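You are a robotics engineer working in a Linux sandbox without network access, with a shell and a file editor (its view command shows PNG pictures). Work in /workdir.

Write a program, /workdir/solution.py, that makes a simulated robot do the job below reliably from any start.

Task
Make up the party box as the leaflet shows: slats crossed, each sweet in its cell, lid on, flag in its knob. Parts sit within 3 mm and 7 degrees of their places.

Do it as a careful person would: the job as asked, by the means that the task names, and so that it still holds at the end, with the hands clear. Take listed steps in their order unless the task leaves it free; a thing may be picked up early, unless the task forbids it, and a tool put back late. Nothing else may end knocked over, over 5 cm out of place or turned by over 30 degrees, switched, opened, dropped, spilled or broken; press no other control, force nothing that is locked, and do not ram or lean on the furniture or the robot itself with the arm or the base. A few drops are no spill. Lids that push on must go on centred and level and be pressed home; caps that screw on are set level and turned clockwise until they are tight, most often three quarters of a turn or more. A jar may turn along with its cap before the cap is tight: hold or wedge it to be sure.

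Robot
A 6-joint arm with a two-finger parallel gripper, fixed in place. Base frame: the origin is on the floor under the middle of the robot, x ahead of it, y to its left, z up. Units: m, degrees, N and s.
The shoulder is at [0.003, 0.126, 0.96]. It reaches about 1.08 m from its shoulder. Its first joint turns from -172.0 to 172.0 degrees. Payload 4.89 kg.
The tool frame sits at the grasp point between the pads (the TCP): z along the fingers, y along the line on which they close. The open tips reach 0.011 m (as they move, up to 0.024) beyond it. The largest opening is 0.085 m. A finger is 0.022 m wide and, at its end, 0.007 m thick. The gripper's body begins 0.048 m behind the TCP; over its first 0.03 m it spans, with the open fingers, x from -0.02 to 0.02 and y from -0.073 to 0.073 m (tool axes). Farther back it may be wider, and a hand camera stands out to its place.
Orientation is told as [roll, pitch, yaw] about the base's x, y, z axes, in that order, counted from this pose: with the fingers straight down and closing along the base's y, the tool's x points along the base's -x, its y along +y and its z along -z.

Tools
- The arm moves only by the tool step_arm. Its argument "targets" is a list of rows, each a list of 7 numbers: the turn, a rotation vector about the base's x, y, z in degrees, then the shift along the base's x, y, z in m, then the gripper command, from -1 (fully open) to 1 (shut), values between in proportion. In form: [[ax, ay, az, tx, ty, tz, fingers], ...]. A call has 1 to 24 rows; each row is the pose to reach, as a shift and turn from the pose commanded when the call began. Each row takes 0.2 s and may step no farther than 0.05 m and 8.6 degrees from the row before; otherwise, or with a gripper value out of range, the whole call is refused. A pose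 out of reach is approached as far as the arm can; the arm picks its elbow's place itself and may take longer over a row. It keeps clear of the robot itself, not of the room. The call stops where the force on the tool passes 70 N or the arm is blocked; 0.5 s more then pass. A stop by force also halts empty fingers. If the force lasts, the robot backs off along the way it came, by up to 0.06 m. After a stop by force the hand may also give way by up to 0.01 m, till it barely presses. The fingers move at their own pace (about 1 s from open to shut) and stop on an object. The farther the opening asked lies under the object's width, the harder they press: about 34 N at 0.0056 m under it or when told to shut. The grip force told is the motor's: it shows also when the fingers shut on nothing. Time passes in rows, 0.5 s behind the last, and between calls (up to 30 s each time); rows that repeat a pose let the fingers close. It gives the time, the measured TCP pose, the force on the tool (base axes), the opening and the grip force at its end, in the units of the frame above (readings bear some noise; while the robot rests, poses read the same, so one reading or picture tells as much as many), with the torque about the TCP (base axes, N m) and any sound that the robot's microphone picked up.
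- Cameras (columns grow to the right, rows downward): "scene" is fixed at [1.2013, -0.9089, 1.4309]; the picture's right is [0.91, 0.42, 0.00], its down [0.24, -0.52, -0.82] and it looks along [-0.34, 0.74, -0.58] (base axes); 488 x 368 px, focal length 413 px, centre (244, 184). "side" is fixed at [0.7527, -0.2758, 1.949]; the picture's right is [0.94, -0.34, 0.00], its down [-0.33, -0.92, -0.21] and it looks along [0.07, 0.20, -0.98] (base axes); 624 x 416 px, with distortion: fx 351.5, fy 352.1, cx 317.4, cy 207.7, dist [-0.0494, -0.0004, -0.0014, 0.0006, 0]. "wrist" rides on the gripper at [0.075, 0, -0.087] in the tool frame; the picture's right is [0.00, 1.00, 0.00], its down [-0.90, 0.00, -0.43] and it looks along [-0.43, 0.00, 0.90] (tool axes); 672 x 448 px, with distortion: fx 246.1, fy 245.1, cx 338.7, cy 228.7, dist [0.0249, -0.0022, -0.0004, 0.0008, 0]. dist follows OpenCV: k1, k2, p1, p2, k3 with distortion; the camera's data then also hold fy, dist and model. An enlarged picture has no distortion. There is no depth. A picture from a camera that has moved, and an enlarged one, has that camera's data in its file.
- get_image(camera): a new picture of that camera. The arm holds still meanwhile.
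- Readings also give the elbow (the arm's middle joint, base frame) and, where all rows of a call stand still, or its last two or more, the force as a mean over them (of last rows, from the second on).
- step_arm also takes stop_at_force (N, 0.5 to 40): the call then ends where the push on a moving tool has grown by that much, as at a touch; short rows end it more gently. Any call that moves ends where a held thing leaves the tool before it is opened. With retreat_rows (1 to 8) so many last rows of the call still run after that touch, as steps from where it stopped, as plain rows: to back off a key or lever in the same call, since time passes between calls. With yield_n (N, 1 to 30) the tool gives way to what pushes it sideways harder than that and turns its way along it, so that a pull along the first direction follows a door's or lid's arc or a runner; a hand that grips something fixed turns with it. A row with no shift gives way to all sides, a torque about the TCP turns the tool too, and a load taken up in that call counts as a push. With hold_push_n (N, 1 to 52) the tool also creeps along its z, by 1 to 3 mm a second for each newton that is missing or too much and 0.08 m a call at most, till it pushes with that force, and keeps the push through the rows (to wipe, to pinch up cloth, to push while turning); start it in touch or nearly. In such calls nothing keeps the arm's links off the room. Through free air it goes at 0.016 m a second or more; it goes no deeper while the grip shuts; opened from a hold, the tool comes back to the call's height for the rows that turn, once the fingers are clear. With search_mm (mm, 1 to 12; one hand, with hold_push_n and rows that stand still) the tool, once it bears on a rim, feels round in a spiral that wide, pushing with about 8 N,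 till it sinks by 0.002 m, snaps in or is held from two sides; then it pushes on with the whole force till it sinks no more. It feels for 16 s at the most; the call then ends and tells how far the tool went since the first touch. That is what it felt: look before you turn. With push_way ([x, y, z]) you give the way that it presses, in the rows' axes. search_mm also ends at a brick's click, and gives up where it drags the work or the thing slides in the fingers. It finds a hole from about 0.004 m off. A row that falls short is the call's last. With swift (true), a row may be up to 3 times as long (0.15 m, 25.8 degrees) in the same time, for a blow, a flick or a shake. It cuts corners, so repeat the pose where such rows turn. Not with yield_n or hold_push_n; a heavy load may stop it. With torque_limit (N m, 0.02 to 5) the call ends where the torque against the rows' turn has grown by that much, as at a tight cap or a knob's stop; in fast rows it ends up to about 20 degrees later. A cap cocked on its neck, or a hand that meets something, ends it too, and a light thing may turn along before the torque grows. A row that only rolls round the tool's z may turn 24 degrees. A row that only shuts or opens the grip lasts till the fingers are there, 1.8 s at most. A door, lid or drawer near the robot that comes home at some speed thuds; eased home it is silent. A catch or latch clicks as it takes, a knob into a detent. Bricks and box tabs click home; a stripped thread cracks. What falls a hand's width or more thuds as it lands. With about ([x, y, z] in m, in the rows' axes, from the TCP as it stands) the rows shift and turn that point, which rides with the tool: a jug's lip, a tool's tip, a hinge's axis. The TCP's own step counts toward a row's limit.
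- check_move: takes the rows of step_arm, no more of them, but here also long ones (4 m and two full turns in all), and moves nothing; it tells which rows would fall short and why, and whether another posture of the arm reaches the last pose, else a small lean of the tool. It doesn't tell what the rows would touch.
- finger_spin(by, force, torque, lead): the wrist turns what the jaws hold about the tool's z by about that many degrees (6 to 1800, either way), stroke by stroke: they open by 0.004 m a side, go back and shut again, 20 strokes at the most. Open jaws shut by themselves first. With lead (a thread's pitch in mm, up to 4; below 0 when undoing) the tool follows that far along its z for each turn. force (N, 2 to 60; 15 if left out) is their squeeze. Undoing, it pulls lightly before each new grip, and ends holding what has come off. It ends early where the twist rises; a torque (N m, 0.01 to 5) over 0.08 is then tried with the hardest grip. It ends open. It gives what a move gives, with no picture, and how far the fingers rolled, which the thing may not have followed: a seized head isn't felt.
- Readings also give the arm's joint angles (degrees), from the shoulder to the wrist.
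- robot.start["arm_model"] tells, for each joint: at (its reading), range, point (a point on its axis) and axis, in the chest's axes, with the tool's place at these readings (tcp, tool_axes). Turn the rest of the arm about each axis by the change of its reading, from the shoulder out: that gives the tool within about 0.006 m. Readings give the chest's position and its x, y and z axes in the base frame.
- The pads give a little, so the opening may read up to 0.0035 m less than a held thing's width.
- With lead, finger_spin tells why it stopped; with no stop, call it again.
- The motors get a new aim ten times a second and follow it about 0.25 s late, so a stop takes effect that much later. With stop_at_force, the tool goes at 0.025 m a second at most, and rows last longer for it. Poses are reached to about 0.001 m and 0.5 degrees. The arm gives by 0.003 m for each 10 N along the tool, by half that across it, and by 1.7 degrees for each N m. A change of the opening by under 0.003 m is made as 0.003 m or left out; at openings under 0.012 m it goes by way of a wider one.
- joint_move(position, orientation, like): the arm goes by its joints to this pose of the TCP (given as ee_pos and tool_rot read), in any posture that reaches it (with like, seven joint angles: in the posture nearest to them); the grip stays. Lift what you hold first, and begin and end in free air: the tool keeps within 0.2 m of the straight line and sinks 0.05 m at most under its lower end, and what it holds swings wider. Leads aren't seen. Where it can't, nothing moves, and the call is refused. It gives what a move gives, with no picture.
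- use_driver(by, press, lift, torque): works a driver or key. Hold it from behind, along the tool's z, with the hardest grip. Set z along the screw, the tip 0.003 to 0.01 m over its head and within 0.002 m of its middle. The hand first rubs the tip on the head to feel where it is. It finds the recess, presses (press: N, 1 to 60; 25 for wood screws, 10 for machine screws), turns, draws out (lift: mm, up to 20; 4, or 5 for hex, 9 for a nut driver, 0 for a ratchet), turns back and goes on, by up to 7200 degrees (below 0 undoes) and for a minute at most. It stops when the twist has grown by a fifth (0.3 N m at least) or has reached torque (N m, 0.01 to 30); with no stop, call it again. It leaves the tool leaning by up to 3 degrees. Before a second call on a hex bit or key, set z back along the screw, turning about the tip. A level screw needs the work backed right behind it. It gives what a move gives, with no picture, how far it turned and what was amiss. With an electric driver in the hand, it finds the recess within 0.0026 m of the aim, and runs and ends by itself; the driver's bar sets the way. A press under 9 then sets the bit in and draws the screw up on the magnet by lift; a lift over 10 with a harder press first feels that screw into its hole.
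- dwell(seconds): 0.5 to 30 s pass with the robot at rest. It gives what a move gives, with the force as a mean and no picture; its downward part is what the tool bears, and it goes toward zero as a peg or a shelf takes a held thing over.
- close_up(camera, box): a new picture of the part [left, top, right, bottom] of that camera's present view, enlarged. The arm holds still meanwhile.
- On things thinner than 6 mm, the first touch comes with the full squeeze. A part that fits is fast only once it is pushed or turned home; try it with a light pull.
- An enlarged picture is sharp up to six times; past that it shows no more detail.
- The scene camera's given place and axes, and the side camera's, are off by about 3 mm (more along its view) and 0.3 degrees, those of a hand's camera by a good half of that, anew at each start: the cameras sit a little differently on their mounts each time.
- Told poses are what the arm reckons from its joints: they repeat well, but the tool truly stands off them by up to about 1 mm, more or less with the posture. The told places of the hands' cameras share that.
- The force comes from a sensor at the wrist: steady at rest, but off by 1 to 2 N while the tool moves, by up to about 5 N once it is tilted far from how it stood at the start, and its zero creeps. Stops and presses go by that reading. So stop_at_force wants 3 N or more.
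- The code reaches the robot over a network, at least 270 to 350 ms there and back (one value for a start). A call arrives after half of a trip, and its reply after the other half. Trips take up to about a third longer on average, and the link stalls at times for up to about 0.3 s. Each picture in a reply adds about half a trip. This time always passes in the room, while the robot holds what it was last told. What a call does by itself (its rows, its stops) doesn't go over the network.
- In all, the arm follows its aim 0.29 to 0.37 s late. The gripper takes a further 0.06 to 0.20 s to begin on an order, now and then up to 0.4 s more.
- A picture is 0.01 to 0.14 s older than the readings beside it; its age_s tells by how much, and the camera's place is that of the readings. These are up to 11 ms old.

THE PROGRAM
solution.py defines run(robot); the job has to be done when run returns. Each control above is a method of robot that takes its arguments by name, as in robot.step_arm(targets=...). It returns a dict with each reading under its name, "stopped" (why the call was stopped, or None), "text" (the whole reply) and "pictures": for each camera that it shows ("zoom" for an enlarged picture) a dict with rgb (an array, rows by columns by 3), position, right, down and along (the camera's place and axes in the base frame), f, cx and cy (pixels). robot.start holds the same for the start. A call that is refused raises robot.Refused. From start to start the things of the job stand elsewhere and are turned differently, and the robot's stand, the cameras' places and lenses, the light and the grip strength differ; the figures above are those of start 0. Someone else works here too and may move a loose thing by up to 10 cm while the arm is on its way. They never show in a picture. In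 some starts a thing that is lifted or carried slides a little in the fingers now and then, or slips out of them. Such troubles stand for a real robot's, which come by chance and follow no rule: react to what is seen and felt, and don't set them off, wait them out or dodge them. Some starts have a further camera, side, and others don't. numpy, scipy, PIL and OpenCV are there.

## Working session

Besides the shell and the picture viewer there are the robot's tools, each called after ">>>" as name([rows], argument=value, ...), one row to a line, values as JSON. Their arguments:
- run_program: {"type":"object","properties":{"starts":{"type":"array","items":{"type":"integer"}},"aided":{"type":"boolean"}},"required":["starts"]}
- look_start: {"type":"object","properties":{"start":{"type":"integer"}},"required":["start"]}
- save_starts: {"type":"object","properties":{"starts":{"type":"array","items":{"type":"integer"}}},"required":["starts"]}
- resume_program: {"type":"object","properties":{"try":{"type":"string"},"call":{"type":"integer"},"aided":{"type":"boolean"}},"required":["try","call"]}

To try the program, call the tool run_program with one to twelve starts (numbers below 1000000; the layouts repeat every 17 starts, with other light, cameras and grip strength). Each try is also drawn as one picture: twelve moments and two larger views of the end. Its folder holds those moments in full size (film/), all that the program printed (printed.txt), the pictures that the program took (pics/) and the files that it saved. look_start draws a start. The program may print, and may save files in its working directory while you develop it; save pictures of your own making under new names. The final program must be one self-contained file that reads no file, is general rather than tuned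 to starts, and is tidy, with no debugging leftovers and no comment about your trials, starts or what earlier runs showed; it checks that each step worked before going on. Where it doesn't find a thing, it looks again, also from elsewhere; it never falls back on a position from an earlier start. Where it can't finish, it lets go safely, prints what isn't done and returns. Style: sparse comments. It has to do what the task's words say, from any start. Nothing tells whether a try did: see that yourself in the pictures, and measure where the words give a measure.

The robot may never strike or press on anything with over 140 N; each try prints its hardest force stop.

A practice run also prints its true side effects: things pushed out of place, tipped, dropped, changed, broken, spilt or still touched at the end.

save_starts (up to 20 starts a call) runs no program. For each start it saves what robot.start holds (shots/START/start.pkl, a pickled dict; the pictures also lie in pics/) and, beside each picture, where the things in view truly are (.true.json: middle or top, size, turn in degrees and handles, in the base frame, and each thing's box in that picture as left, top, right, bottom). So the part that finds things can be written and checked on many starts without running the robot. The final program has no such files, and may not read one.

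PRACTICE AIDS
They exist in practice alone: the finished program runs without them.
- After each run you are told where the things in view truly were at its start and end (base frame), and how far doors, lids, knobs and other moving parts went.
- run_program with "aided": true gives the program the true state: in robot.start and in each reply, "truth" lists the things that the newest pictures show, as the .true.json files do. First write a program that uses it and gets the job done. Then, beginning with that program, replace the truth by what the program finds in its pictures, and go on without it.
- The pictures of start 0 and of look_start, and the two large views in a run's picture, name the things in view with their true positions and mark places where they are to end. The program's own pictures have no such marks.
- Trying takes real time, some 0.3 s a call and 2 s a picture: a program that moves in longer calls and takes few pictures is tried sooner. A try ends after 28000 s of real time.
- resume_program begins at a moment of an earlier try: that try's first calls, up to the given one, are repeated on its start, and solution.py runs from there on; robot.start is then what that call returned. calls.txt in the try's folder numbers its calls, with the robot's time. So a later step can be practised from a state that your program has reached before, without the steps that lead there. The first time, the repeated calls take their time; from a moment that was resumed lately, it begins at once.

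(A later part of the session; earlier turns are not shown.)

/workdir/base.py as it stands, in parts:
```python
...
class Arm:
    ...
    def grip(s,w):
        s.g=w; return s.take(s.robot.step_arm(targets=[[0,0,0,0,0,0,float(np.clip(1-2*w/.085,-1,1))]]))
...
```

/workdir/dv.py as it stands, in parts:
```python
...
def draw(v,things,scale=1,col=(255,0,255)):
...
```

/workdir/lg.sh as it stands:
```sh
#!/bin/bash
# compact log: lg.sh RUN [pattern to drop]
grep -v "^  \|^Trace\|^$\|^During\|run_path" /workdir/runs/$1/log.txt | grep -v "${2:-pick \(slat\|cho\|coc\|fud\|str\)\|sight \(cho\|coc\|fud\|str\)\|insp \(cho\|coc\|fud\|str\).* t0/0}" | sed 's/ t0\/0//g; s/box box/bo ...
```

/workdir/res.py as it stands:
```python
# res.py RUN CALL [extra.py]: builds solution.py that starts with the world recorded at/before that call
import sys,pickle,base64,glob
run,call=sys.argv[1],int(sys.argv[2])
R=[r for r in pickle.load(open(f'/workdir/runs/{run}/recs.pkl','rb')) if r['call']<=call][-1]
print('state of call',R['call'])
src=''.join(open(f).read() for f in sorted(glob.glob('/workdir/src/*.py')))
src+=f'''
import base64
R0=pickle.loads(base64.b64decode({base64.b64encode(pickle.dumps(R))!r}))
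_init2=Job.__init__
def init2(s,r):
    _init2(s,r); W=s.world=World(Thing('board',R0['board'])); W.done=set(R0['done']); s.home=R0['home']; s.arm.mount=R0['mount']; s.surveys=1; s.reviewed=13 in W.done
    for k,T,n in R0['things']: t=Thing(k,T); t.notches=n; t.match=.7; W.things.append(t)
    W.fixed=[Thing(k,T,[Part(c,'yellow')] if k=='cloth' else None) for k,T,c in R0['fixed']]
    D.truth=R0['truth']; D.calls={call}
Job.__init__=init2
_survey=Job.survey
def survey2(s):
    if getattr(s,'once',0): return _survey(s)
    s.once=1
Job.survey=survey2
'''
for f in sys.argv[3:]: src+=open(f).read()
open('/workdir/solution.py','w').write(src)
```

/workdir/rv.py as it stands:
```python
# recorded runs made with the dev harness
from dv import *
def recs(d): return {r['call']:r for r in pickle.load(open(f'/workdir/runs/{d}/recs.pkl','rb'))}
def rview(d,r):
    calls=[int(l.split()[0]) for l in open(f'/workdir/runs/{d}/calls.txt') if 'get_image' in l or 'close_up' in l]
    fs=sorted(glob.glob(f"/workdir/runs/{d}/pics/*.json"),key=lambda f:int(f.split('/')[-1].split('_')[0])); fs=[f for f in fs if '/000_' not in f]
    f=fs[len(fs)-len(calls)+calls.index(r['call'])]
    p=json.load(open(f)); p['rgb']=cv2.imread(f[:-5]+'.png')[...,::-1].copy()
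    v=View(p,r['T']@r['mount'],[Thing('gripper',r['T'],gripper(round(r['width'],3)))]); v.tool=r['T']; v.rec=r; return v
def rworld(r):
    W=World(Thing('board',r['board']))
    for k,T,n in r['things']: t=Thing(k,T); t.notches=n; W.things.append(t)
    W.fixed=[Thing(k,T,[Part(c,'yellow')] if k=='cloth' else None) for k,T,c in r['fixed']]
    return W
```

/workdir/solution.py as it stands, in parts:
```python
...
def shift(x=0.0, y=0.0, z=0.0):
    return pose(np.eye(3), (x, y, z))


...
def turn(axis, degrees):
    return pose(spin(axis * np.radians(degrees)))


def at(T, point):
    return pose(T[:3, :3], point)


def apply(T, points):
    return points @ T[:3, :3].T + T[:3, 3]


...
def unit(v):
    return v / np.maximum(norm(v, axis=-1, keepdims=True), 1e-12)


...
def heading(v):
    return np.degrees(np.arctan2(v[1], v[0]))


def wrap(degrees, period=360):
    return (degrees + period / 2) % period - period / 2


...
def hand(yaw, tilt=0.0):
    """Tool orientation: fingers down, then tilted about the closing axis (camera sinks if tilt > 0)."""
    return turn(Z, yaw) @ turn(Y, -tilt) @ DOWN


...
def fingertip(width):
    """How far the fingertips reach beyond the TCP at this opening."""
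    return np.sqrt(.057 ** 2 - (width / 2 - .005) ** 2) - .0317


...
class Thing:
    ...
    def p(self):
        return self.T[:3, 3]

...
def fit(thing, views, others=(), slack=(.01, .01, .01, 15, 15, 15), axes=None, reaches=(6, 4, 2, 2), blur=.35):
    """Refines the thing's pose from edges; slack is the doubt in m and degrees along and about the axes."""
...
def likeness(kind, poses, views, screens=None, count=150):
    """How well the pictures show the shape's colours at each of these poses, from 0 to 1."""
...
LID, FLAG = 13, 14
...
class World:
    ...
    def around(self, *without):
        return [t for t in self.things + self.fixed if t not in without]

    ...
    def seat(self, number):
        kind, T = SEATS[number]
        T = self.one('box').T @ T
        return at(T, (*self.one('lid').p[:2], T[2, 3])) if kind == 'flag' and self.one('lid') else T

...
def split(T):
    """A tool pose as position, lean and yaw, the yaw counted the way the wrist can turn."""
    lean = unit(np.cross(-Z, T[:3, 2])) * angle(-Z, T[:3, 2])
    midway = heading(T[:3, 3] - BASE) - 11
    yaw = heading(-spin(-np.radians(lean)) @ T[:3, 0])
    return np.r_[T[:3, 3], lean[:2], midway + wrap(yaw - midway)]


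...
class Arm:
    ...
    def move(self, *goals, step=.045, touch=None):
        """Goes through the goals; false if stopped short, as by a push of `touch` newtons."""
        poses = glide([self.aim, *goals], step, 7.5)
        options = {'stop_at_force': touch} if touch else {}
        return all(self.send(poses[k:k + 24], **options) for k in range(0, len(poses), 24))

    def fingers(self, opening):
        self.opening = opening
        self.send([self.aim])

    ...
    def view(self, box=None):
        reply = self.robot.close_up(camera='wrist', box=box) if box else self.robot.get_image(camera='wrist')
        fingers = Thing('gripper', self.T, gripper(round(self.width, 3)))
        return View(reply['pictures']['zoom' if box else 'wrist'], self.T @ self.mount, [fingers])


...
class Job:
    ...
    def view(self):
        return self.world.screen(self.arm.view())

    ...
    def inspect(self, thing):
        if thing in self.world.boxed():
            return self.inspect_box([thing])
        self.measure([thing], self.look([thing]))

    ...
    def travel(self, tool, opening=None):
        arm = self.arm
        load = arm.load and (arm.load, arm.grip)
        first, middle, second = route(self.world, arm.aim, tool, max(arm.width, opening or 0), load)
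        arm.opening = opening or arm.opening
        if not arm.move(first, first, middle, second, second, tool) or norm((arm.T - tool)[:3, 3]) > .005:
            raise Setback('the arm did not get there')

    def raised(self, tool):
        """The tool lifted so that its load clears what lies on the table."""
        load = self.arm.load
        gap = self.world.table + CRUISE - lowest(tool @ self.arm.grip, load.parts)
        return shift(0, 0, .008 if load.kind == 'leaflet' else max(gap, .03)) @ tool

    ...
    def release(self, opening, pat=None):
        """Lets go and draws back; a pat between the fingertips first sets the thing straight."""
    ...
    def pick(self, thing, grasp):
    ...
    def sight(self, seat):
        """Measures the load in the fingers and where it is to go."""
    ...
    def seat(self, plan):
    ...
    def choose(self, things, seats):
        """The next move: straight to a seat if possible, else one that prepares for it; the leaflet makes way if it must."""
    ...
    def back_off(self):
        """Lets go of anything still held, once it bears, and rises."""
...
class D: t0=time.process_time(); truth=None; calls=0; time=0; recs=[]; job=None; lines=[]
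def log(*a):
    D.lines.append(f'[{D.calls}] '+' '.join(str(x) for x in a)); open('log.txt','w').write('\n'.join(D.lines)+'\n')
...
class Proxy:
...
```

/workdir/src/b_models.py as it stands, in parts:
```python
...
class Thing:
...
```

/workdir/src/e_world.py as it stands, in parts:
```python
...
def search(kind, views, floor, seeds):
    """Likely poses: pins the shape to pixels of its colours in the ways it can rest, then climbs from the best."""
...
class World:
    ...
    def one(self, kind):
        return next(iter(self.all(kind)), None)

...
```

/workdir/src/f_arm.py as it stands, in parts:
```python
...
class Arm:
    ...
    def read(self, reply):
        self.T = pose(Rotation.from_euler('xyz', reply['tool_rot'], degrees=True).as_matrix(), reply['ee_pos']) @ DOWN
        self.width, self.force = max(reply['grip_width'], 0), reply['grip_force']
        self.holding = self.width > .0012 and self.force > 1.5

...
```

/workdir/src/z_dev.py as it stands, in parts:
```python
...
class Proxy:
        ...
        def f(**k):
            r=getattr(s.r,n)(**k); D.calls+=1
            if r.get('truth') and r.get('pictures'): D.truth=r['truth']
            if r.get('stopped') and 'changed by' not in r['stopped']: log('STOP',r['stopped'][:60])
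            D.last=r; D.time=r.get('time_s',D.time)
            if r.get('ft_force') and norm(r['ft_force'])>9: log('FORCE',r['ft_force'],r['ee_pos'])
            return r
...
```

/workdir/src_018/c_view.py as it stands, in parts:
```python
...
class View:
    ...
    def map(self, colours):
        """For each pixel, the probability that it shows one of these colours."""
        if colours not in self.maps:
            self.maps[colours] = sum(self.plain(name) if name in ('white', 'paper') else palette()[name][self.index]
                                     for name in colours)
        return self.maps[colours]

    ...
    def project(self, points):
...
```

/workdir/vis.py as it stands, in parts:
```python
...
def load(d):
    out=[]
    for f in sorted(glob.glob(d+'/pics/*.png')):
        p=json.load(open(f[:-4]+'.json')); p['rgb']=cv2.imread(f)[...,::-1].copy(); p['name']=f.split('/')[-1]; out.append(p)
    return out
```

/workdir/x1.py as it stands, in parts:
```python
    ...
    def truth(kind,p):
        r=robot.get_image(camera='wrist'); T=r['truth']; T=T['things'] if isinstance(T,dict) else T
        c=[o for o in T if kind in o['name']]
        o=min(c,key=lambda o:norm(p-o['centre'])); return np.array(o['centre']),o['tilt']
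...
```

>>> resume_program(try="021_start0", call=388, aided=true)

```text
start 0: the program ran to its end; ended at 1165 s after 73 calls; force stops 0; side effects: sweets morango0 broken; picture: runs/026_start0/film.png
truly, at the start (base frame, m): divider slat middle [0.76, 0.165, 0.764], turned 180.0 degrees; divider slat middle [0.76, 0.205, 0.764], turned 180.0 degrees; divider slat middle [0.76, 0.245, 0.764], turned 180.0 degrees; divider slat middle [0.76, 0.285, 0.764], turned 180.0 degrees; chocolate sweet middle [0.996, -0.081, 0.756], turned -71.0 degrees; chocolate sweet middle [0.668, -0.059, 0.769], turned 89.0 degrees; chocolate sweet middle [0.833, 0.082, 0.769], turned -92.0 degrees; chocolate sweet middle [0.889, -0.318, 0.769], turned -67.0 degrees; coconut sweet middle [0.905, 0.088, 0.769], turned -165.0 degrees; coconut sweet middle [0.682, 0.006, 0.769], turned -168.0 degrees; peanut fudge middle [0.754, 0.017, 0.768], turned 59.0 degrees; peanut fudge middle [0.641, 0.125, 0.768], turned -5.0 degrees; strawberry sweet middle [0.767, 0.08, 0.769], turned -91.0 degrees; window lid middle [0.764, -0.491, 0.785], turned 87.0 degrees; little flag middle [0.71, -0.293, 0.794], turned 90.0 degrees; yellow t-shirt middle [0.512, 0.246, 0.772], its own corners (two of the hem, then the upper outer ends) [[0.591, 0.25, 0.741], [0.519, 0.242, 0.741], [0.463, 0.344, 0.741], [0.567, 0.169, 0.741]], the middle of its top edge [0.428, 0.269, 0.745], 20% lying open
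truly, at the end (base frame, m): divider slat middle [0.799, -0.131, 0.77], turned 90.0 degrees; divider slat middle [0.856, -0.131, 0.77], turned -90.0 degrees; divider slat middle [0.827, -0.103, 0.77], turned -180.0 degrees; divider slat middle [0.826, -0.159, 0.77], turned -180.0 degrees; chocolate sweet middle [0.771, -0.188, 0.775], turned 133.0 degrees; chocolate sweet middle [0.77, -0.075, 0.775], turned 57.0 degrees; chocolate sweet middle [0.883, -0.074, 0.775], turned -57.0 degrees; chocolate sweet middle [0.883, -0.186, 0.775], turned -86.0 degrees; coconut sweet middle [0.882, -0.132, 0.775], turned 142.0 degrees; coconut sweet middle [0.77, -0.131, 0.775], turned -177.0 degrees; peanut fudge middle [0.826, -0.075, 0.774], turned 56.0 degrees; peanut fudge middle [0.826, -0.186, 0.774], turned -12.0 degrees; strawberry sweet middle [0.826, -0.131, 0.775], turned -123.0 degrees; window lid middle [0.825, -0.131, 0.791], turned 90.0 degrees; little flag middle [0.828, -0.133, 0.849], turned 90.0 degrees; sweets box middle [0.826, -0.131, 0.768], turned 90.0 degrees
```

```bash
cd /workdir && grep "RES\|SETB\|Error\|lower" runs/026_start0/log.txt
```

```text
[403]  lower -1.0 [0.4, -0.2, 1.3]
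[410] RES 0 aim tip [0.  0.4] lean [0.  1.5] got tip [-0.3  0.4] lean [0.7 1.1] mid [0.2 1.2]
[420]  lower -3.9 [-0.5, -0.4, 0.7]
[427] RES 1 aim tip [-0.  -0.4] lean [-0.  -1.5] got tip [0.5 0.3] lean [-3.3 -3.4] mid [-1.9 -2.2]
[437]  lower -0.8 [0.2, -0.4, 0.9]
[444] RES 2 aim tip [0.  0.4] lean [0.  1.5] got tip [-0.1  0. ] lean [-0.1  1.7] mid [-0.2  1.3]
[454]  lower 13.9 [-0.5, -0.9, -0.8]
[461] SETBACK in inspect_box the flag is not where it was []
```

```bash
cd /workdir && ./lg.sh 026_start0 "fing\|RES"; cat > t18.py <<'E'
from rv import *
d='026_start0'; R=recs(d); print(list(R))
ims=[]
for c,r in R.items():
    if r['load'] is None: continue
    v=rview(d,r); W=rworld(r); f=Thing('flag',r['T']@r['grip']); q=v.project(f.p); im=draw(v,[f,W.one('lid')],6)
    ims.append(cv2.getRectSubPix(im,(330,500),tuple(map(float,q*6+(0,100)))))
cv2.imwrite('m1.png',np.hstack(ims))
E
python t18.py
```

```text
[393]  insp flag e0.1,-0.4,-0.1 y-0.2 t7/7 m0.84 
[399]  pick flag e0.1,-0.4,-0.1 y-0.2 t7/7 m0.84 w 0.0043 30.6
[401]  sight flag e0.5,0.6,-1.1 y0.1 t2/2 m0.53 d [ 0.2 -0.  -3.7] 0.5 lid e-0.2,0.0,0.8 y-0.1 m0.63
[403]  lower -1.0 [0.4, -0.2, 1.3]
[410]  box e-0.5,-0.6,0.9 y-0.2 m0.70 flag e0.4,-0.4,0.2 y0.3 t1/1 m0.87 off14:-0.4,-0.3,-0.7 TRUE -2.0,0.0,0.0
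[416]  pick flag e0.4,-0.4,0.2 y0.3 t1/1 m0.87 w 0.0043 30.1
[418]  sight flag e0.3,0.2,-0.1 y0.0 t1/1 m0.54 d [-0.1  0.   0.1] -0.1 lid e-0.5,-0.6,0.7 y-0.2 m0.64
[420]  lower -3.9 [-0.5, -0.4, 0.7]
[427]  box e-0.4,-0.4,0.9 y-0.2 m0.70 flag e-0.2,-0.4,0.2 y0.2 t5/5 m0.87 off14:-0.3,0.5,-0.6 TRUE 2.0,-2.0,0.0
[433]  pick flag e-0.2,-0.4,0.2 y0.2 t5/5 m0.87 w 0.0043 30.7
[435]  sight flag e-0.0,0.3,-0.2 y0.1 t2/1 m0.55 d [-0.1 -0.   0.1] -0.0 lid e-0.4,-0.5,0.5 y-0.1 m0.62
[437]  lower -0.8 [0.2, -0.4, 0.9]
[444]  box e-0.8,-0.4,0.9 y-0.2 m0.70 flag e-0.1,0.4,0.4 y-0.3 t2/1 m0.88 off14:-0.0,-0.1,-0.4 TRUE -2.0,-1.0,0.0
[450]  pick flag e-0.1,0.4,0.4 y-0.3 t2/1 m0.88 w 0.0043 30.3
[452]  sight flag e-0.6,-0.0,-0.5 y-0.2 t1/1 m0.53 d [-0.2  0.   0.4] -0.1 lid e0.1,-0.7,0.6 y-0.2 m0.63
[454]  lower 13.9 [-0.5, -0.9, -0.8]
[461] SETBACK in inspect_box the flag is not where it was []
[461] Traceback (most recent call last):
[390, 393, 395, 401, 407, 410, 412, 418, 424, 427, 429, 435, 441, 444, 446, 452, 458, 461]
```

View /workdir/m1.png

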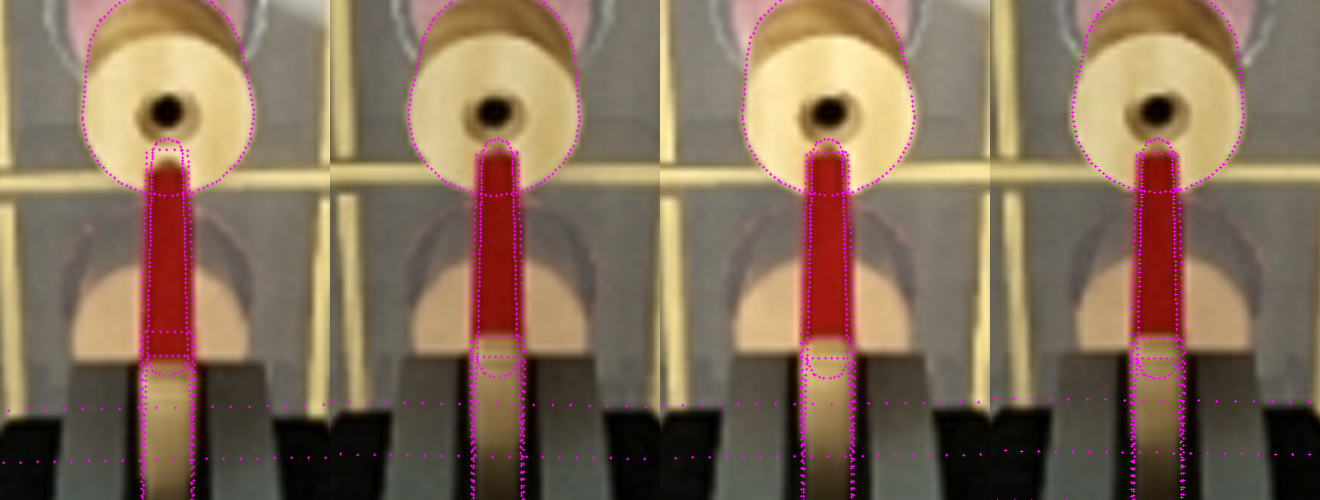

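```bash
cd /workdir && cat > x4.py <<'E'
def run(robot):
    J=Job(Proxy(robot)); A=J.arm; W=J.world; f=W.one('flag')
    try:
        J.inspect(f)
        for k in range(12):
            plan=J.choose([f],{FLAG}); J.pick(f,plan.grasp)
            s=1 if k%2 else -1
            mod=[shift(0,s*.0005)@turn(X,-s*2),shift(0,s*.0009)@turn(X,-s*1.5),shift(s*.0006)@turn(Y,s*2)][k//4]
            turned=at(inv(W.seat(14))@plan.goal.T,(0,0,0))
            J.travel(J.raised(W.seat(14)@turned@inv(A.grip))); J.sight(14)
            S=W.seat(14)@turned; tool=S@inv(A.grip); J.travel(J.raised(tool)); e0=(inv(S)@A.T@A.grip)[:3,3]*1000
            A.move(shift(0,0,-.003)@tool,step=.0015,touch=6); e1=(inv(S)@A.T@A.grip)[:3,3]*1000; F1=D.last['ft_force']
            if e1[2]<8:
                A.move(A.aim@A.grip@mod@inv(A.grip),step=.0005)
            F2=D.last['ft_force']
            J.release(plan.grasp.opening)
            J.inspect(f); E=inv(W.seat(14))@f.T; G=turned@mod
            log('RES',k,e0.round(1),e1.round(1),F1,F2,'aim',np.degrees(G[:2,2]).round(1),'got tip',(E[:2,3]*1000).round(1),'lean',np.degrees(E[:2,2]).round(1),'mid',(apply(E,f.middle)[:2]*1000).round(1))
    except Exception: log(traceback.format_exc())
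    pickle.dump(D.recs,open('recs.pkl','wb'))
E
python res.py 021_start0 388 x4.py && python -c "import runpy; runpy.run_path('solution.py')"
```

```text
state of call 388
```

>>> resume_program(try="021_start0", call=388, aided=true)

```text
start 0: the program ran to its end; ended at 1550 s after 221 calls; force stops 0; side effects: sweets morango0 broken; picture: runs/027_start0/film.png
truly, at the start (base frame, m): divider slat middle [0.76, 0.165, 0.764], turned 180.0 degrees; divider slat middle [0.76, 0.205, 0.764], turned 180.0 degrees; divider slat middle [0.76, 0.245, 0.764], turned 180.0 degrees; divider slat middle [0.76, 0.285, 0.764], turned 180.0 degrees; chocolate sweet middle [0.996, -0.081, 0.756], turned -71.0 degrees; chocolate sweet middle [0.668, -0.059, 0.769], turned 89.0 degrees; chocolate sweet middle [0.833, 0.082, 0.769], turned -92.0 degrees; chocolate sweet middle [0.889, -0.318, 0.769], turned -67.0 degrees; coconut sweet middle [0.905, 0.088, 0.769], turned -165.0 degrees; coconut sweet middle [0.682, 0.006, 0.769], turned -168.0 degrees; peanut fudge middle [0.754, 0.017, 0.768], turned 59.0 degrees; peanut fudge middle [0.641, 0.125, 0.768], turned -5.0 degrees; strawberry sweet middle [0.767, 0.08, 0.769], turned -91.0 degrees; window lid middle [0.764, -0.491, 0.785], turned 87.0 degrees; little flag middle [0.71, -0.293, 0.794], turned 90.0 degrees; yellow t-shirt middle [0.512, 0.246, 0.772], its own corners (two of the hem, then the upper outer ends) [[0.591, 0.25, 0.741], [0.519, 0.242, 0.741], [0.463, 0.344, 0.741], [0.567, 0.169, 0.741]], the middle of its top edge [0.428, 0.269, 0.745], 20% lying open
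truly, at the end (base frame, m): divider slat middle [0.799, -0.131, 0.77], turned 90.0 degrees; divider slat middle [0.856, -0.131, 0.77], turned -90.0 degrees; divider slat middle [0.827, -0.103, 0.77], turned -180.0 degrees; divider slat middle [0.827, -0.159, 0.77], turned -180.0 degrees; chocolate sweet middle [0.771, -0.188, 0.775], turned 133.0 degrees; chocolate sweet middle [0.77, -0.075, 0.775], turned 57.0 degrees; chocolate sweet middle [0.883, -0.074, 0.775], turned -57.0 degrees; chocolate sweet middle [0.883, -0.186, 0.775], turned -86.0 degrees; coconut sweet middle [0.882, -0.132, 0.775], turned 142.0 degrees; coconut sweet middle [0.77, -0.131, 0.775], turned -177.0 degrees; peanut fudge middle [0.826, -0.075, 0.774], turned 56.0 degrees; peanut fudge middle [0.826, -0.186, 0.774], turned -12.0 degrees; strawberry sweet middle [0.826, -0.131, 0.775], turned -123.0 degrees; window lid middle [0.826, -0.132, 0.791], turned 90.0 degrees; little flag middle [0.826, -0.133, 0.849], turned 90.0 degrees; sweets box middle [0.827, -0.131, 0.768], turned 90.0 degrees
```

```bash
cd /workdir && grep "RES\|SETB\|Error\|lower" runs/027_start0/log.txt
```

```text
[411] RES 0 [-0.1  0.2 29.8] [-0.1 -0.2 -1.8] [-0.6, -0.2, 3.1] [-0.4, -0.4, 4.5] aim [0. 2.] got tip [-0.2  0.4] lean [0.6 1.8] mid [0.2 1.8]
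[429] RES 1 [-0.6  0.2 29.9] [ 0.5 -0.1 -1.3] [-0.3, 0.0, 4.4] [-0.6, -0.4, 4.0] aim [-0. -2.] got tip [-0.7  0.5] lean [ 1.6 -4.2] mid [ 0.5 -2.6]
[447] RES 2 [-0.2  0.  29.5] [-0.2  0.6 -1.1] [-0.7, -0.8, 4.6] [0.0, 0.1, 3.8] aim [0. 2.] got tip [-0.3 -0.3] lean [-0.3  4.2] mid [-0.5  2.9]
[465] RES 3 [ 0.6  0.4 30.1] [-0.1  0.6 -1.1] [-0.7, -0.3, 4.6] [-1.1, -0.1, 4.3] aim [-0. -2.] got tip [0.2 0.3] lean [-1.8 -4.1] mid [-1.1 -2.7]
[483] RES 4 [-0.2  0.  30.4] [ 0.5  0.6 -0.9] [-0.1, -1.1, 1.2] [0.8, -1.4, -0.2] aim [0.  1.5] got tip [0.2 0.5] lean [-0.2  1.9] mid [0.1 1.9]
[501] RES 5 [-0.1  0.9 30.3] [-0.5  0.3 -0.9] [0.1, -0.5, 0.5] [-0.6, -0.8, 0.1] aim [-0.  -1.5] got tip [0.2 0.3] lean [-1.8 -4.3] mid [-1.1 -2.9]
[519] RES 6 [-0.6 -0.  29.5] [-0.2  0.7 -1.2] [-0.7, -0.5, 2.8] [0.9, 0.2, 4.7] aim [0.  1.5] got tip [-0.5 -0.5] lean [2.3 4.3] mid [1.2 2.7]
[537] RES 7 [ 0.4  0.  30.2] [ 0.2  0.1 -0.9] [-1.1, 0.5, 3.9] [-1.0, -0.6, 4.7] aim [-0.  -1.5] got tip [-0.4  0.4] lean [ 1.9 -4.5] mid [ 1.  -2.9]
[555] RES 8 [ 0.8 -0.5 30. ] [ 0.6  0.5 -1. ] [-0.2, -0.8, 4.2] [-0.3, -1.3, 5.1] aim [ 2. -0.] got tip [-0.6 -0.5] lean [4.6 2. ] mid [2.8 1. ]
[573] RES 9 [ 0.6  0.2 30. ] [ 0.3  0.9 -1.4] [-0.9, -0.3, 4.3] [0.2, 0.7, 4.5] aim [-2.  0.] got tip [-0.1 -0.1] lean [-1.9  0. ] mid [-1.5 -0.1]
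[591] RES 10 [-0.   0.2 29.5] [-0.2  0.6 -0.8] [-0.6, 0.1, 4.9] [0.1, -0.9, 4.1] aim [ 2. -0.] got tip [-0.6 -0.4] lean [5.  1.3] mid [3.1 0.6]
[609] RES 11 [ 0.5  0.1 29.9] [ 0.3  0.5 -1.2] [-0.2, -1.0, 4.2] [1.2, 1.0, 3.9] aim [-2.  0.] got tip [-0.1  0.2] lean [-2.2  0.2] mid [-1.7  0.4]
```

```bash
cd /workdir && cat > x4.py <<'E'
def run(robot):
    J=Job(Proxy(robot)); A=J.arm; W=J.world; f=W.one('flag')
    def res(tag):
        J.inspect(f); E=inv(W.seat(14))@f.T
        log('RES',tag,'got tip',(E[:2,3]*1000).round(1),'lean',np.degrees(E[:2,2]).round(1),'mid',(apply(E,f.middle)[:2]*1000).round(1),'yaw %.1f'%wrap(heading(E[:3,0]),180)); return E
    try:
        J.inspect(f)
        for k in range(12):
            plan=J.choose([f],{FLAG}); J.pick(f,plan.grasp)
            s=1 if k%2 else -1
            d=[np.array([0,s*.0013,0]),np.array([s*.0013,0,0])][k//6]
            turned=at(inv(W.seat(14))@plan.goal.T,(0,0,0))
            J.travel(J.raised(W.seat(14)@turned@inv(A.grip))); J.sight(14)
            S=W.seat(14)@turned; tool=S@inv(A.grip); J.travel(J.raised(tool))
            A.move(shift(0,0,.002)@tool,step=.0015,touch=6); e1=(inv(S)@A.T@A.grip)[:3,3]*1000
            if e1[2]<8:
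                side=S@shift(*d)@inv(A.grip); A.move(shift(0,0,.002)@side,shift(0,0,.002)@side,shift(0,0,-.0007)@side,step=.001)
            F2=D.last['ft_force']; e2=(inv(S)@A.T@A.grip)[:3,3]*1000
            J.release(plan.grasp.opening)
            E=res(f'{k} aim{(turned[:2,:3]@d*1000).round(1)} {e2.round(1)} {F2}')
            for _ in range(2):
              if norm(E[:2,2])>.06:
                u=unit(E[:3,2]*(1,1,0)); S=W.seat(14); face=abs(u[1])>.6
                n=(Y*np.sign(u[1]) if face else X*np.sign(u[0])); half=.0021 if face else .0187; op=2*half+.016
                top=apply(E,.075*Z)*(1,1,0); back=(op/2-half)*n
                Rs=[hand(y) for y in ((0,180) if face else (90,-90))]
                way=[np.array([S@shift(*p)@shift(0,0,.073+fingertip(op))@R for p in (top,top-back,-.0018*u-back,-.0018*u)]) for R in Rs]
                way=min(way,key=lambda w:abs(split(w[0])[5]-split(A.aim)[5]))
                J.travel(shift(0,0,.04)@way[0],op); A.move(way[0],step=.008,touch=4); A.move(*way[1:3],way[2],step=.001); A.move(way[3],shift(0,0,.04)@way[3],step=.004)
                E=res(f'   push {"face" if face else "edge"} {u.round(2)}')
    except Exception: log(traceback.format_exc())
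    pickle.dump(D.recs,open('recs.pkl','wb'))
E
python res.py 021_start0 388 x4.py && python -c "import runpy; runpy.run_path('solution.py')"
```

```text
state of call 388
```

>>> resume_program(try="021_start0", call=388, aided=true)

```text
start 0: the program ran to its end; ended at 1113 s after 43 calls; force stops 0; side effects: sweets morango0 broken; picture: runs/028_start0/film.png
truly, at the start (base frame, m): divider slat middle [0.76, 0.165, 0.764], turned 180.0 degrees; divider slat middle [0.76, 0.205, 0.764], turned 180.0 degrees; divider slat middle [0.76, 0.245, 0.764], turned 180.0 degrees; divider slat middle [0.76, 0.285, 0.764], turned 180.0 degrees; chocolate sweet middle [0.996, -0.081, 0.756], turned -71.0 degrees; chocolate sweet middle [0.668, -0.059, 0.769], turned 89.0 degrees; chocolate sweet middle [0.833, 0.082, 0.769], turned -92.0 degrees; chocolate sweet middle [0.889, -0.318, 0.769], turned -67.0 degrees; coconut sweet middle [0.905, 0.088, 0.769], turned -165.0 degrees; coconut sweet middle [0.682, 0.006, 0.769], turned -168.0 degrees; peanut fudge middle [0.754, 0.017, 0.768], turned 59.0 degrees; peanut fudge middle [0.641, 0.125, 0.768], turned -5.0 degrees; strawberry sweet middle [0.767, 0.08, 0.769], turned -91.0 degrees; window lid middle [0.764, -0.491, 0.785], turned 87.0 degrees; little flag middle [0.71, -0.293, 0.794], turned 90.0 degrees; yellow t-shirt middle [0.512, 0.246, 0.772], its own corners (two of the hem, then the upper outer ends) [[0.591, 0.25, 0.741], [0.519, 0.242, 0.741], [0.463, 0.344, 0.741], [0.567, 0.169, 0.741]], the middle of its top edge [0.428, 0.269, 0.745], 20% lying open
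truly, at the end (base frame, m): divider slat middle [0.799, -0.131, 0.77], turned 90.0 degrees; divider slat middle [0.856, -0.131, 0.77], turned -90.0 degrees; divider slat middle [0.827, -0.103, 0.77], turned -180.0 degrees; divider slat middle [0.826, -0.159, 0.77], turned -180.0 degrees; chocolate sweet middle [0.771, -0.188, 0.775], turned 133.0 degrees; chocolate sweet middle [0.77, -0.075, 0.775], turned 57.0 degrees; chocolate sweet middle [0.883, -0.074, 0.775], turned -57.0 degrees; chocolate sweet middle [0.883, -0.186, 0.775], turned -86.0 degrees; coconut sweet middle [0.882, -0.132, 0.775], turned 142.0 degrees; coconut sweet middle [0.77, -0.131, 0.775], turned -177.0 degrees; peanut fudge middle [0.826, -0.075, 0.774], turned 56.0 degrees; peanut fudge middle [0.826, -0.186, 0.774], turned -12.0 degrees; strawberry sweet middle [0.826, -0.131, 0.775], turned -123.0 degrees; window lid middle [0.825, -0.131, 0.791], turned 90.0 degrees; little flag middle [0.825, -0.134, 0.849], turned 91.0 degrees; sweets box middle [0.826, -0.131, 0.768], turned 90.0 degrees
```

```bash
cd /workdir && grep "RES\|SETB\|Error\|lower" runs/028_start0/log.txt
```

```text
[411] RES 0 aim[0.  1.3] [ 0.2 -1.6 -0.9] [0.2, 0.0, 0.4] got tip [-0.7  0.5] lean [ 4.5 -2.1] mid [ 2.7 -1. ] yaw 0.7
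[420] RES    push edge [ 0.91 -0.42  0.  ] got tip [0.1 0.3] lean [-1.9 -4.1] mid [-1.3 -2.7] yaw 0.5
[429] RES    push face [-0.42 -0.91  0.  ] got tip [0.7 0. ] lean [-5.   1.3] mid [-3.  1.] yaw 1.2
[431] SETBACK in pick the flag has moved ['flag e-0.6,0.5,0.3 y-0.0 t5/5 m0.88']
```

```bash
cd /workdir && cat > t18.py <<'E'
from rv import *
d='028_start0'; R=recs(d); r=R[431]; v=rview(d,r); W=rworld(r); f=W.one('flag')
s=fit(copy(f),[v],W.around(f),(.003,.003,.0002,0,0,2),reaches=(6,3,2)); print(s.match,(s.p-f.p)*1000,likeness('flag',f.T[None],[v],W.things))
cv2.imwrite('m1.png',cv2.getRectSubPix(draw(v,[f],4),(600,600),tuple(map(float,v.project(apply(f.T,f.middle))*4))))
E
python t18.py; cat > x4.py <<'E'
def run(robot):
    J=Job(Proxy(robot)); A=J.arm; W=J.world; f=W.one('flag'); J.confirm=lambda *a:0
    def res(tag):
        J.inspect(f); E=inv(W.seat(14))@f.T
        log('RES',tag,'got tip',(E[:2,3]*1000).round(1),'lean',np.degrees(E[:2,2]).round(1),'mid',(apply(E,f.middle)[:2]*1000).round(1)); return E
    def now():
        E=inv(W.seat(14))@A.T@A.grip; return f'{(E[:3,3]*1000).round(1)}{np.degrees(E[:2,2]).round(1)}'
    try:
        J.inspect(f)
        for k in range(16):
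            plan=J.choose([f],{FLAG}); J.pick(f,plan.grasp)
            u=turn(Z,90*k)[:3,0]; a,th=((.0003,1.6),(.0001,2.2))[k//8]
            turned=at(inv(W.seat(14))@plan.goal.T,(0,0,0))
            J.travel(J.raised(W.seat(14)@turned@inv(A.grip))); J.sight(14)
            tool=W.seat(14)@turned@inv(A.grip); J.travel(J.raised(tool))
            A.move(shift(0,0,.002)@tool,step=.0015,touch=6); o=[]
            if A.T[2,3]-tool[2,3]<.008:
                goal=W.seat(14)@shift(*a*u)@turn(np.cross(Z,u),th)@turned@inv(A.grip)
                for z in (.001,.001,-.0003,-.0003):
                    A.aim=A.T; A.move(shift(0,0,z)@goal); o.append(now())
            F2=D.last['ft_force']
            J.release(plan.grasp.opening)
            E=res(f'{k} aim{u[:2].round(0)} {o[0]} {o[1]} {o[3]} {F2[2]}')
    except Exception: log(traceback.format_exc())
    pickle.dump(D.recs,open('recs.pkl','wb'))
E
python res.py 021_start0 388 x4.py && python -c "import runpy; runpy.run_path('solution.py')"
```

```text
0.38626879980090495 [-0.1159 -0.5738  0.0011] [0.5441]
state of call 388
```

>>> resume_program(try="021_start0", call=388, aided=true)

```text
start 0: the program ran to its end; ended at 1752 s after 341 calls; force stops 0; side effects: sweets morango0 broken; picture: runs/029_start0/film.png
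truly, at the start (base frame, m): divider slat middle [0.76, 0.165, 0.764], turned 180.0 degrees; divider slat middle [0.76, 0.205, 0.764], turned 180.0 degrees; divider slat middle [0.76, 0.245, 0.764], turned 180.0 degrees; divider slat middle [0.76, 0.285, 0.764], turned 180.0 degrees; chocolate sweet middle [0.996, -0.081, 0.756], turned -71.0 degrees; chocolate sweet middle [0.668, -0.059, 0.769], turned 89.0 degrees; chocolate sweet middle [0.833, 0.082, 0.769], turned -92.0 degrees; chocolate sweet middle [0.889, -0.318, 0.769], turned -67.0 degrees; coconut sweet middle [0.905, 0.088, 0.769], turned -165.0 degrees; coconut sweet middle [0.682, 0.006, 0.769], turned -168.0 degrees; peanut fudge middle [0.754, 0.017, 0.768], turned 59.0 degrees; peanut fudge middle [0.641, 0.125, 0.768], turned -5.0 degrees; strawberry sweet middle [0.767, 0.08, 0.769], turned -91.0 degrees; window lid middle [0.764, -0.491, 0.785], turned 87.0 degrees; little flag middle [0.71, -0.293, 0.794], turned 90.0 degrees; yellow t-shirt middle [0.512, 0.246, 0.772], its own corners (two of the hem, then the upper outer ends) [[0.591, 0.25, 0.741], [0.519, 0.242, 0.741], [0.463, 0.344, 0.741], [0.567, 0.169, 0.741]], the middle of its top edge [0.428, 0.269, 0.745], 20% lying open
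truly, at the end (base frame, m): divider slat middle [0.798, -0.131, 0.77], turned 90.0 degrees; divider slat middle [0.855, -0.131, 0.77], turned -90.0 degrees; divider slat middle [0.826, -0.103, 0.77], turned -180.0 degrees; divider slat middle [0.826, -0.159, 0.77], turned -180.0 degrees; chocolate sweet middle [0.77, -0.188, 0.775], turned 133.0 degrees; chocolate sweet middle [0.77, -0.075, 0.775], turned 57.0 degrees; chocolate sweet middle [0.882, -0.074, 0.775], turned -57.0 degrees; chocolate sweet middle [0.882, -0.186, 0.775], turned -86.0 degrees; coconut sweet middle [0.882, -0.132, 0.775], turned 142.0 degrees; coconut sweet middle [0.77, -0.131, 0.775], turned -177.0 degrees; peanut fudge middle [0.826, -0.075, 0.774], turned 56.0 degrees; peanut fudge middle [0.825, -0.186, 0.774], turned -12.0 degrees; strawberry sweet middle [0.825, -0.131, 0.775], turned -123.0 degrees; window lid middle [0.826, -0.132, 0.791], turned 90.0 degrees; little flag middle [0.829, -0.132, 0.849], turned 90.0 degrees; sweets box middle [0.826, -0.131, 0.768], turned 90.0 degrees
```

```bash
cd /workdir && grep "RES\|SETB\|Error\|lower" runs/029_start0/log.txt
```

```text
[414] RES 0 aim[1. 0.] [ 0.  -0.   1.6][ 1.5 -0. ] [0.8 0.3 0.5][ 1.6 -0. ] [ 0.  -0.3 -0.4][ 1.5 -0.1] 0.0 got tip [-0.5 -0.3] lean [4.4 2.5] mid [2.8 1.6]
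[435] RES 1 aim[0. 1.] [0.3 0.4 0.9][0.1 1.7] [-0.6 -0.2  0.9][0.1 1.7] [ 0.6  0.5 -0.2][0.1 1.7] -0.1 got tip [-0.3 -0.5] lean [1.3 4.4] mid [0.7 2.7]
[456] RES 2 aim[-1.  0.] [-0.7 -0.1  1.2][-1.6 -0. ] [0.5 0.1 1. ][-1.5  0. ] [-0.4  0.2 -0.6][-1.7  0.1] 0.7 got tip [-0.3  0.2] lean [-1.6  0.3] mid [-1.5  0.5]
[477] RES 3 aim[-0. -1.] [0.5 0.3 0.9][-0.2 -1.7] [ 0.  -0.1  0.7][-0.3 -1.7] [ 0.3 -0.6 -0.1][ 0.2 -1.4] 0.3 got tip [-0.2  0.5] lean [ 0.4 -4.4] mid [ 0.1 -2.7]
[498] RES 4 aim[ 1. -0.] [ 0.5 -0.   0.3][1.7 0.2] [1.3 0.1 1.4][1.5 0.2] [ 0.1  0.1 -0.2][ 1.8 -0.3] 0.2 got tip [-0.7 -0.2] lean [4.9 1.8] mid [2.9 1.1]
[519] RES 5 aim[0. 1.] [ 0.2 -0.   1.2][0.  1.6] [ 0.3 -0.   1. ][0.  1.6] [-0.2  0.7 -1.2][0.1 1.6] 0.9 got tip [-0.6 -0.3] lean [2.8 3.7] mid [1.5 2.5]
[540] RES 6 aim[-1.  0.] [-0.5  0.2  1.1][-1.6 -0.1] [-0.4  0.   1.1][-1.5 -0.1] [-0.5  0.8 -0.5][-1.5 -0. ] 0.3 got tip [0.6 0.6] lean [-4.9 -1.9] mid [-3.  -0.8]
[561] RES 7 aim[-0. -1.] [-0.2 -0.4  0.8][-0.1 -1.3] [-0.1 -0.6  1. ][ 0.1 -1.8] [ 0.8 -0.3 -0.3][ 0.  -1.4] -0.1 got tip [0.6 0.4] lean [-4.3 -2.9] mid [-2.6 -1.8]
[582] RES 8 aim[ 1. -0.] [-0.  -0.3  0.7][2.1 0.3] [-0.2  0.2  1. ][ 2.3 -0.1] [ 0.9 -0.  -0.2][1.8 0.1] 0.5 got tip [-0.8  0.4] lean [ 5.2 -0.9] mid [ 3.1 -0.2]
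[603] RES 9 aim[0. 1.] [0.6 0.5 1.9][0.2 2.1] [-0.4  0.1  0.3][-0.1  2.2] [0.1 0.2 0.3][0.1 2.3] 0.3 got tip [ 0.5 -1.4] lean [0.2 5.1] mid [0.6 2.4]
[624] RES 10 aim[-1.  0.] [-0.2  0.3  1.1][-2.5  0.1] [-1.   0.1  0.4][-1.7 -0.2] [ 0.3  0.1 -0.2][-2.3  0.1] 0.2 got tip [ 0.7 -0.1] lean [-5.4 -0. ] mid [-3.3 -0.1]
[645] RES 11 aim[ 0. -1.] [-0.2  0.9  1.2][ 0.1 -2.5] [ 0.6 -0.7  1. ][-0.1 -2.1] [-0.7  0.2 -0.5][ 0.  -2.5] 0.0 got tip [-0.6  0.3] lean [ 2.7 -3.8] mid [ 1.4 -2.5]
[666] RES 12 aim[ 1. -0.] [0.5 0.5 1. ][ 2.2 -0.1] [0.4 0.5 0.7][ 2.1 -0.1] [-0.2 -0.4 -0.4][2.4 0.6] 1.8 got tip [-0.6 -0.4] lean [4.8 2.3] mid [2.9 1.3]
[687] RES 13 aim[-0.  1.] [-0.7  0.1  0.8][0.4 2.2] [-0.2  0.2  0.7][-0.1  2.1] [-0.2 -0.2 -0.3][-0.3  2.4] 0.4 got tip [ 0.3 -2. ] lean [0.1 5.4] mid [0.4 2. ]
[708] RES 14 aim[-1.  0.] [-0.   0.3  1.3][-2.2 -0.2] [ 0.2 -0.1  0.3][-2.4  0.2] [-0.5  0.3 -0.7][-1.8 -0.1] 0.6 got tip [-0.1 -0.4] lean [-1.9  0. ] mid [-1.5 -0.4]
[729] RES 15 aim[ 0. -1.] [0.3 0.5 0.6][-0.  -2.4] [0.3 0.3 0.6][-0.  -2.3] [ 0.7 -0.1  0.2][-0.1 -2. ] 0.3 got tip [0.1 0.4] lean [-0.4 -4. ] mid [-0.2 -2.6]
```

View /workdir/m1.png

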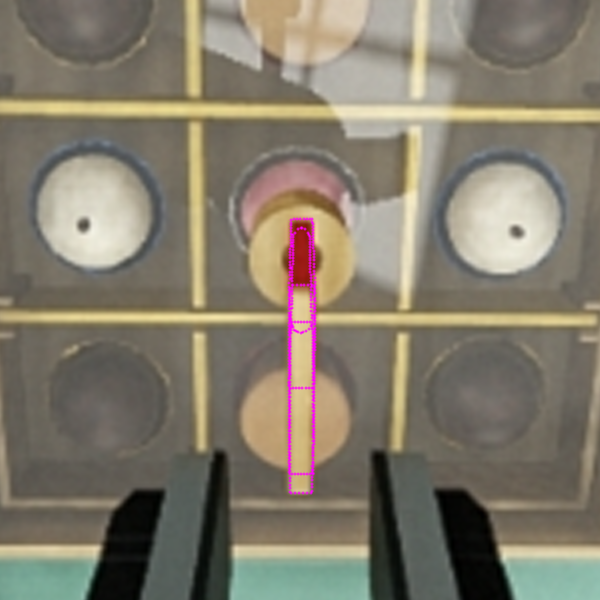

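```bash
cd /workdir && python - <<'E'
import re
rows=[]
for d in ('027','029'):
    L=open(f'runs/{d}_start0/log.txt').read().split('\n')
    for a,b in zip(L,L[1:]):
        if 'RES' in b:
            m=re.search(r'flag e(\S+) y\S+ t\d+/(\d+).*TRUE (\S+)',a); l=re.search(r'lean \[(.*?)\] mid \[(.*?)\]',b)
            import numpy as np
            v=np.array(l[1].split(),float); w=np.array(l[2].split(),float)
            rows.append((round(np.degrees(np.arctan2(v[1],v[0]))),round(np.hypot(*v),1),round(np.hypot(*w),1),m[2],m[3]))
for r in sorted(rows): print(*r)
E
python - <<'E'
import json
t=json.load(open('/workdir/shots/0/pics/000_wrist.true.json')) if 0 else None
import glob
for f in glob.glob('/workdir/shots/0/pics/*side.true.json'):
    T=json.load(open(f)); T=T['things'] if isinstance(T,dict) else T
    for o in T:
        if any(k in o['name'] for k in ('flag','lid','place')): print(o)
    print([o['name'] for o in T])
E
```

```text
-180 5.4 3.3 6 -1.0,-4.0,0.0
-159 5.3 3.1 5 0.0,-3.0,0.0
-146 5.2 3.2 5 1.0,-2.0,0.0
-114 4.5 2.9 5 2.0,-1.0,0.0
-113 4.7 3.1 5 1.0,-1.0,0.0
-96 4.0 2.6 5 3.0,-1.0,0.0
-85 4.4 2.7 5 3.0,1.0,0.0
-69 4.5 2.6 5 3.0,1.0,0.0
-67 4.9 3.1 5 1.0,1.0,0.0
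-55 4.7 2.9 5 2.0,1.0,0.0
-10 5.3 3.1 5 0.0,3.0,0.0
15 5.2 3.2 5 -2.0,3.0,0.0
20 5.2 3.1 5 -1.0,4.0,0.0
23 5.0 3.0 5 -2.0,3.0,0.0
26 5.3 3.2 5 -2.0,3.0,0.0
30 5.1 3.2 5 -1.0,4.0,0.0
53 4.6 2.9 5 -3.0,2.0,0.0
62 4.9 3.0 5 -4.0,1.0,0.0
72 1.9 1.8 2 -1.0,1.0,0.0
74 4.6 2.8 5 -3.0,2.0,0.0
88 5.1 2.5 5 -4.0,1.0,0.0
89 5.4 2.0 5 -4.0,0.0,0.0
94 4.2 2.9 5 -2.0,0.0,0.0
96 1.9 1.9 2 -3.0,0.0,0.0
169 1.6 1.6 2 -1.0,-1.0,0.0
175 2.2 1.7 2 -1.0,-2.0,0.0
180 1.9 1.5 2 -1.0,-2.0,0.0
180 1.9 1.6 2 1.0,-3.0,0.0
{'name': 'window lid', 'centre': [0.764, -0.491, 0.785], 'size': [0.189, 0.189, 0.067], 'yaw': 87.0, 'tilt': 0, 'foot_top_z': [0.752, 0.819], 'box': [308, 308, 384, 388]}
{'name': 'little flag', 'centre': [0.71, -0.293, 0.794], 'size': [0.038, 0.004, 0.085], 'yaw': 90.0, 'tilt': 3, 'foot_top_z': [0.751, 0.838]}
['divider slat', 'divider slat', 'divider slat', 'divider slat', 'chocolate sweet', 'chocolate sweet', 'chocolate sweet', 'chocolate sweet', 'coconut sweet', 'coconut sweet', 'peanut fudge', 'peanut fudge', 'strawberry sweet', 'window lid', 'little flag', 'yellow t-shirt']
```

```bash
cd /workdir && python - <<'E'
s=open('x4.py').read()
s=s.replace("a,th=((.0003,1.6),(.0001,2.2))[k//8]","a,th=((.0013,1.3),(.002,1.))[k//8]")
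s=s.replace("""                for z in (.001,.001,-.0003,-.0003):
                    A.aim=A.T; A.move(shift(0,0,z)@goal); o.append(now())
""","""                A.move(shift(0,0,.0015)@goal,shift(0,0,.0015)@goal,shift(0,0,-.0007)@goal,step=.001); o=[now()]
""").replace("{o[0]} {o[1]} {o[3]} {F2[2]}","{o[0]} {F2} lid{((W.one(\"lid\").p-L0)*1000).round(1)[:2]}").replace("J.inspect(f)\n        for","J.inspect(f); L0=W.one('lid').p.copy()\n        for")
open('x4.py','w').write(s)
E
python res.py 021_start0 388 x4.py && python -c "import runpy; runpy.run_path('solution.py')"
```

```text
state of call 388
```

>>> resume_program(try="021_start0", call=388, aided=true)

```text
start 0: the program ran to its end; ended at 1064 s after 29 calls; force stops 0; side effects: sweets morango0 broken; picture: runs/030_start0/film.png
truly, at the start (base frame, m): divider slat middle [0.76, 0.165, 0.764], turned 180.0 degrees; divider slat middle [0.76, 0.205, 0.764], turned 180.0 degrees; divider slat middle [0.76, 0.245, 0.764], turned 180.0 degrees; divider slat middle [0.76, 0.285, 0.764], turned 180.0 degrees; chocolate sweet middle [0.996, -0.081, 0.756], turned -71.0 degrees; chocolate sweet middle [0.668, -0.059, 0.769], turned 89.0 degrees; chocolate sweet middle [0.833, 0.082, 0.769], turned -92.0 degrees; chocolate sweet middle [0.889, -0.318, 0.769], turned -67.0 degrees; coconut sweet middle [0.905, 0.088, 0.769], turned -165.0 degrees; coconut sweet middle [0.682, 0.006, 0.769], turned -168.0 degrees; peanut fudge middle [0.754, 0.017, 0.768], turned 59.0 degrees; peanut fudge middle [0.641, 0.125, 0.768], turned -5.0 degrees; strawberry sweet middle [0.767, 0.08, 0.769], turned -91.0 degrees; window lid middle [0.764, -0.491, 0.785], turned 87.0 degrees; little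 flag middle [0.71, -0.293, 0.794], turned 90.0 degrees; yellow t-shirt middle [0.512, 0.246, 0.772], its own corners (two of the hem, then the upper outer ends) [[0.591, 0.25, 0.741], [0.519, 0.242, 0.741], [0.463, 0.344, 0.741], [0.567, 0.169, 0.741]], the middle of its top edge [0.428, 0.269, 0.745], 20% lying open
truly, at the end (base frame, m): divider slat middle [0.799, -0.131, 0.77], turned 90.0 degrees; divider slat middle [0.856, -0.131, 0.77], turned -90.0 degrees; divider slat middle [0.827, -0.103, 0.77], turned -180.0 degrees; divider slat middle [0.826, -0.159, 0.77], turned -180.0 degrees; chocolate sweet middle [0.771, -0.188, 0.775], turned 133.0 degrees; chocolate sweet middle [0.77, -0.075, 0.775], turned 57.0 degrees; chocolate sweet middle [0.883, -0.074, 0.775], turned -57.0 degrees; chocolate sweet middle [0.883, -0.186, 0.775], turned -86.0 degrees; coconut sweet middle [0.882, -0.132, 0.775], turned 142.0 degrees; coconut sweet middle [0.77, -0.131, 0.775], turned -177.0 degrees; peanut fudge middle [0.826, -0.075, 0.774], turned 56.0 degrees; peanut fudge middle [0.826, -0.186, 0.774], turned -12.0 degrees; strawberry sweet middle [0.826, -0.131, 0.775], turned -123.0 degrees; window lid middle [0.826, -0.131, 0.791], turned 90.0 degrees; little flag middle [0.827, -0.127, 0.849], turned 91.0 degrees; sweets box middle [0.826, -0.131, 0.768], turned 90.0 degrees
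```

```bash
cd /workdir && grep "RES\|SETB\|Error\|lower" runs/030_start0/log.txt
```

```text
[411] RES 0 aim[1. 0.] [ 0.7  0.3 -0.2][ 1.2 -0.1] [0.4, -1.1, 0.6] lid[-0.3  0. ] got tip [-0.8  0.1] lean [ 4.9 -1.9] mid [ 2.9 -1.3]
[417] SETBACK in pick it slipped out of the fingers ['flag e0.2,0.4,0.2 y0.0 t5/5 m0.87']
```

```bash
cd /workdir && cat > x4.py <<'E'
def run(robot):
    J=Job(Proxy(robot)); A=J.arm; W=J.world; f=W.one('flag'); J.confirm=lambda *a:0
    def res(tag):
        J.inspect(f); E=inv(W.seat(14))@f.T
        log('RES',tag,'got tip',(E[:2,3]*1000).round(1),'lean',np.degrees(E[:2,2]).round(1),'mid',(apply(E,f.middle)[:2]*1000).round(1)); return E
    def now():
        E=inv(W.seat(14))@A.T@A.grip; return f'{(E[:3,3]*1000).round(1)}{np.degrees(E[:2,2]).round(1)}'
    def tr():
        A.view(); T=D.truth['things'] if isinstance(D.truth,dict) else D.truth
        return [o['tilt'] for o in T if 'flag' in o['name']]
    J.inspect(f); L0=W.one('lid').p.copy()
    for k in range(16):
        try:
            plan=J.choose([f],{FLAG}); J.pick(f,plan.grasp)
            u=turn(Z,90*k)[:3,0]; a,th=((.0013,1.3),(.002,1.))[k//8]
            turned=at(inv(W.seat(14))@plan.goal.T,(0,0,0))
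            J.travel(J.raised(W.seat(14)@turned@inv(A.grip))); J.sight(14)
            tool=W.seat(14)@turned@inv(A.grip); J.travel(J.raised(tool))
            A.move(shift(0,0,.002)@tool,step=.0015,touch=6); o=[]
            if A.T[2,3]-tool[2,3]<.008:
                goal=W.seat(14)@shift(*a*u)@turn(np.cross(Z,u),th)@turned@inv(A.grip)
                A.move(shift(0,0,.0015)@goal,shift(0,0,.0015)@goal,shift(0,0,-.001)@goal,step=.001); o=[now()]
            F2=D.last['ft_force']; t=tr(); A.load=None; A.fingers(.019); t+=tr(); J.robot.dwell(seconds=3); t+=tr()
            A.move(shift(0,0,.05)@A.aim,step=.012); t+=tr(); f.T=W.seat(14)@turn(np.cross(Z,u),2)
            E=res(f'{k} aim{u[:2].round(0)} {o[0]} {F2} {t} lid{((W.one("lid").p-L0)*1000).round(1)[:2]}')
        except Setback: J.back_off(); f.T=W.seat(14); J.inspect(f)
    pickle.dump(D.recs,open('recs.pkl','wb'))
E
python res.py 021_start0 388 x4.py && python -c "import runpy; runpy.run_path('solution.py')"
```

```text
state of call 388
```

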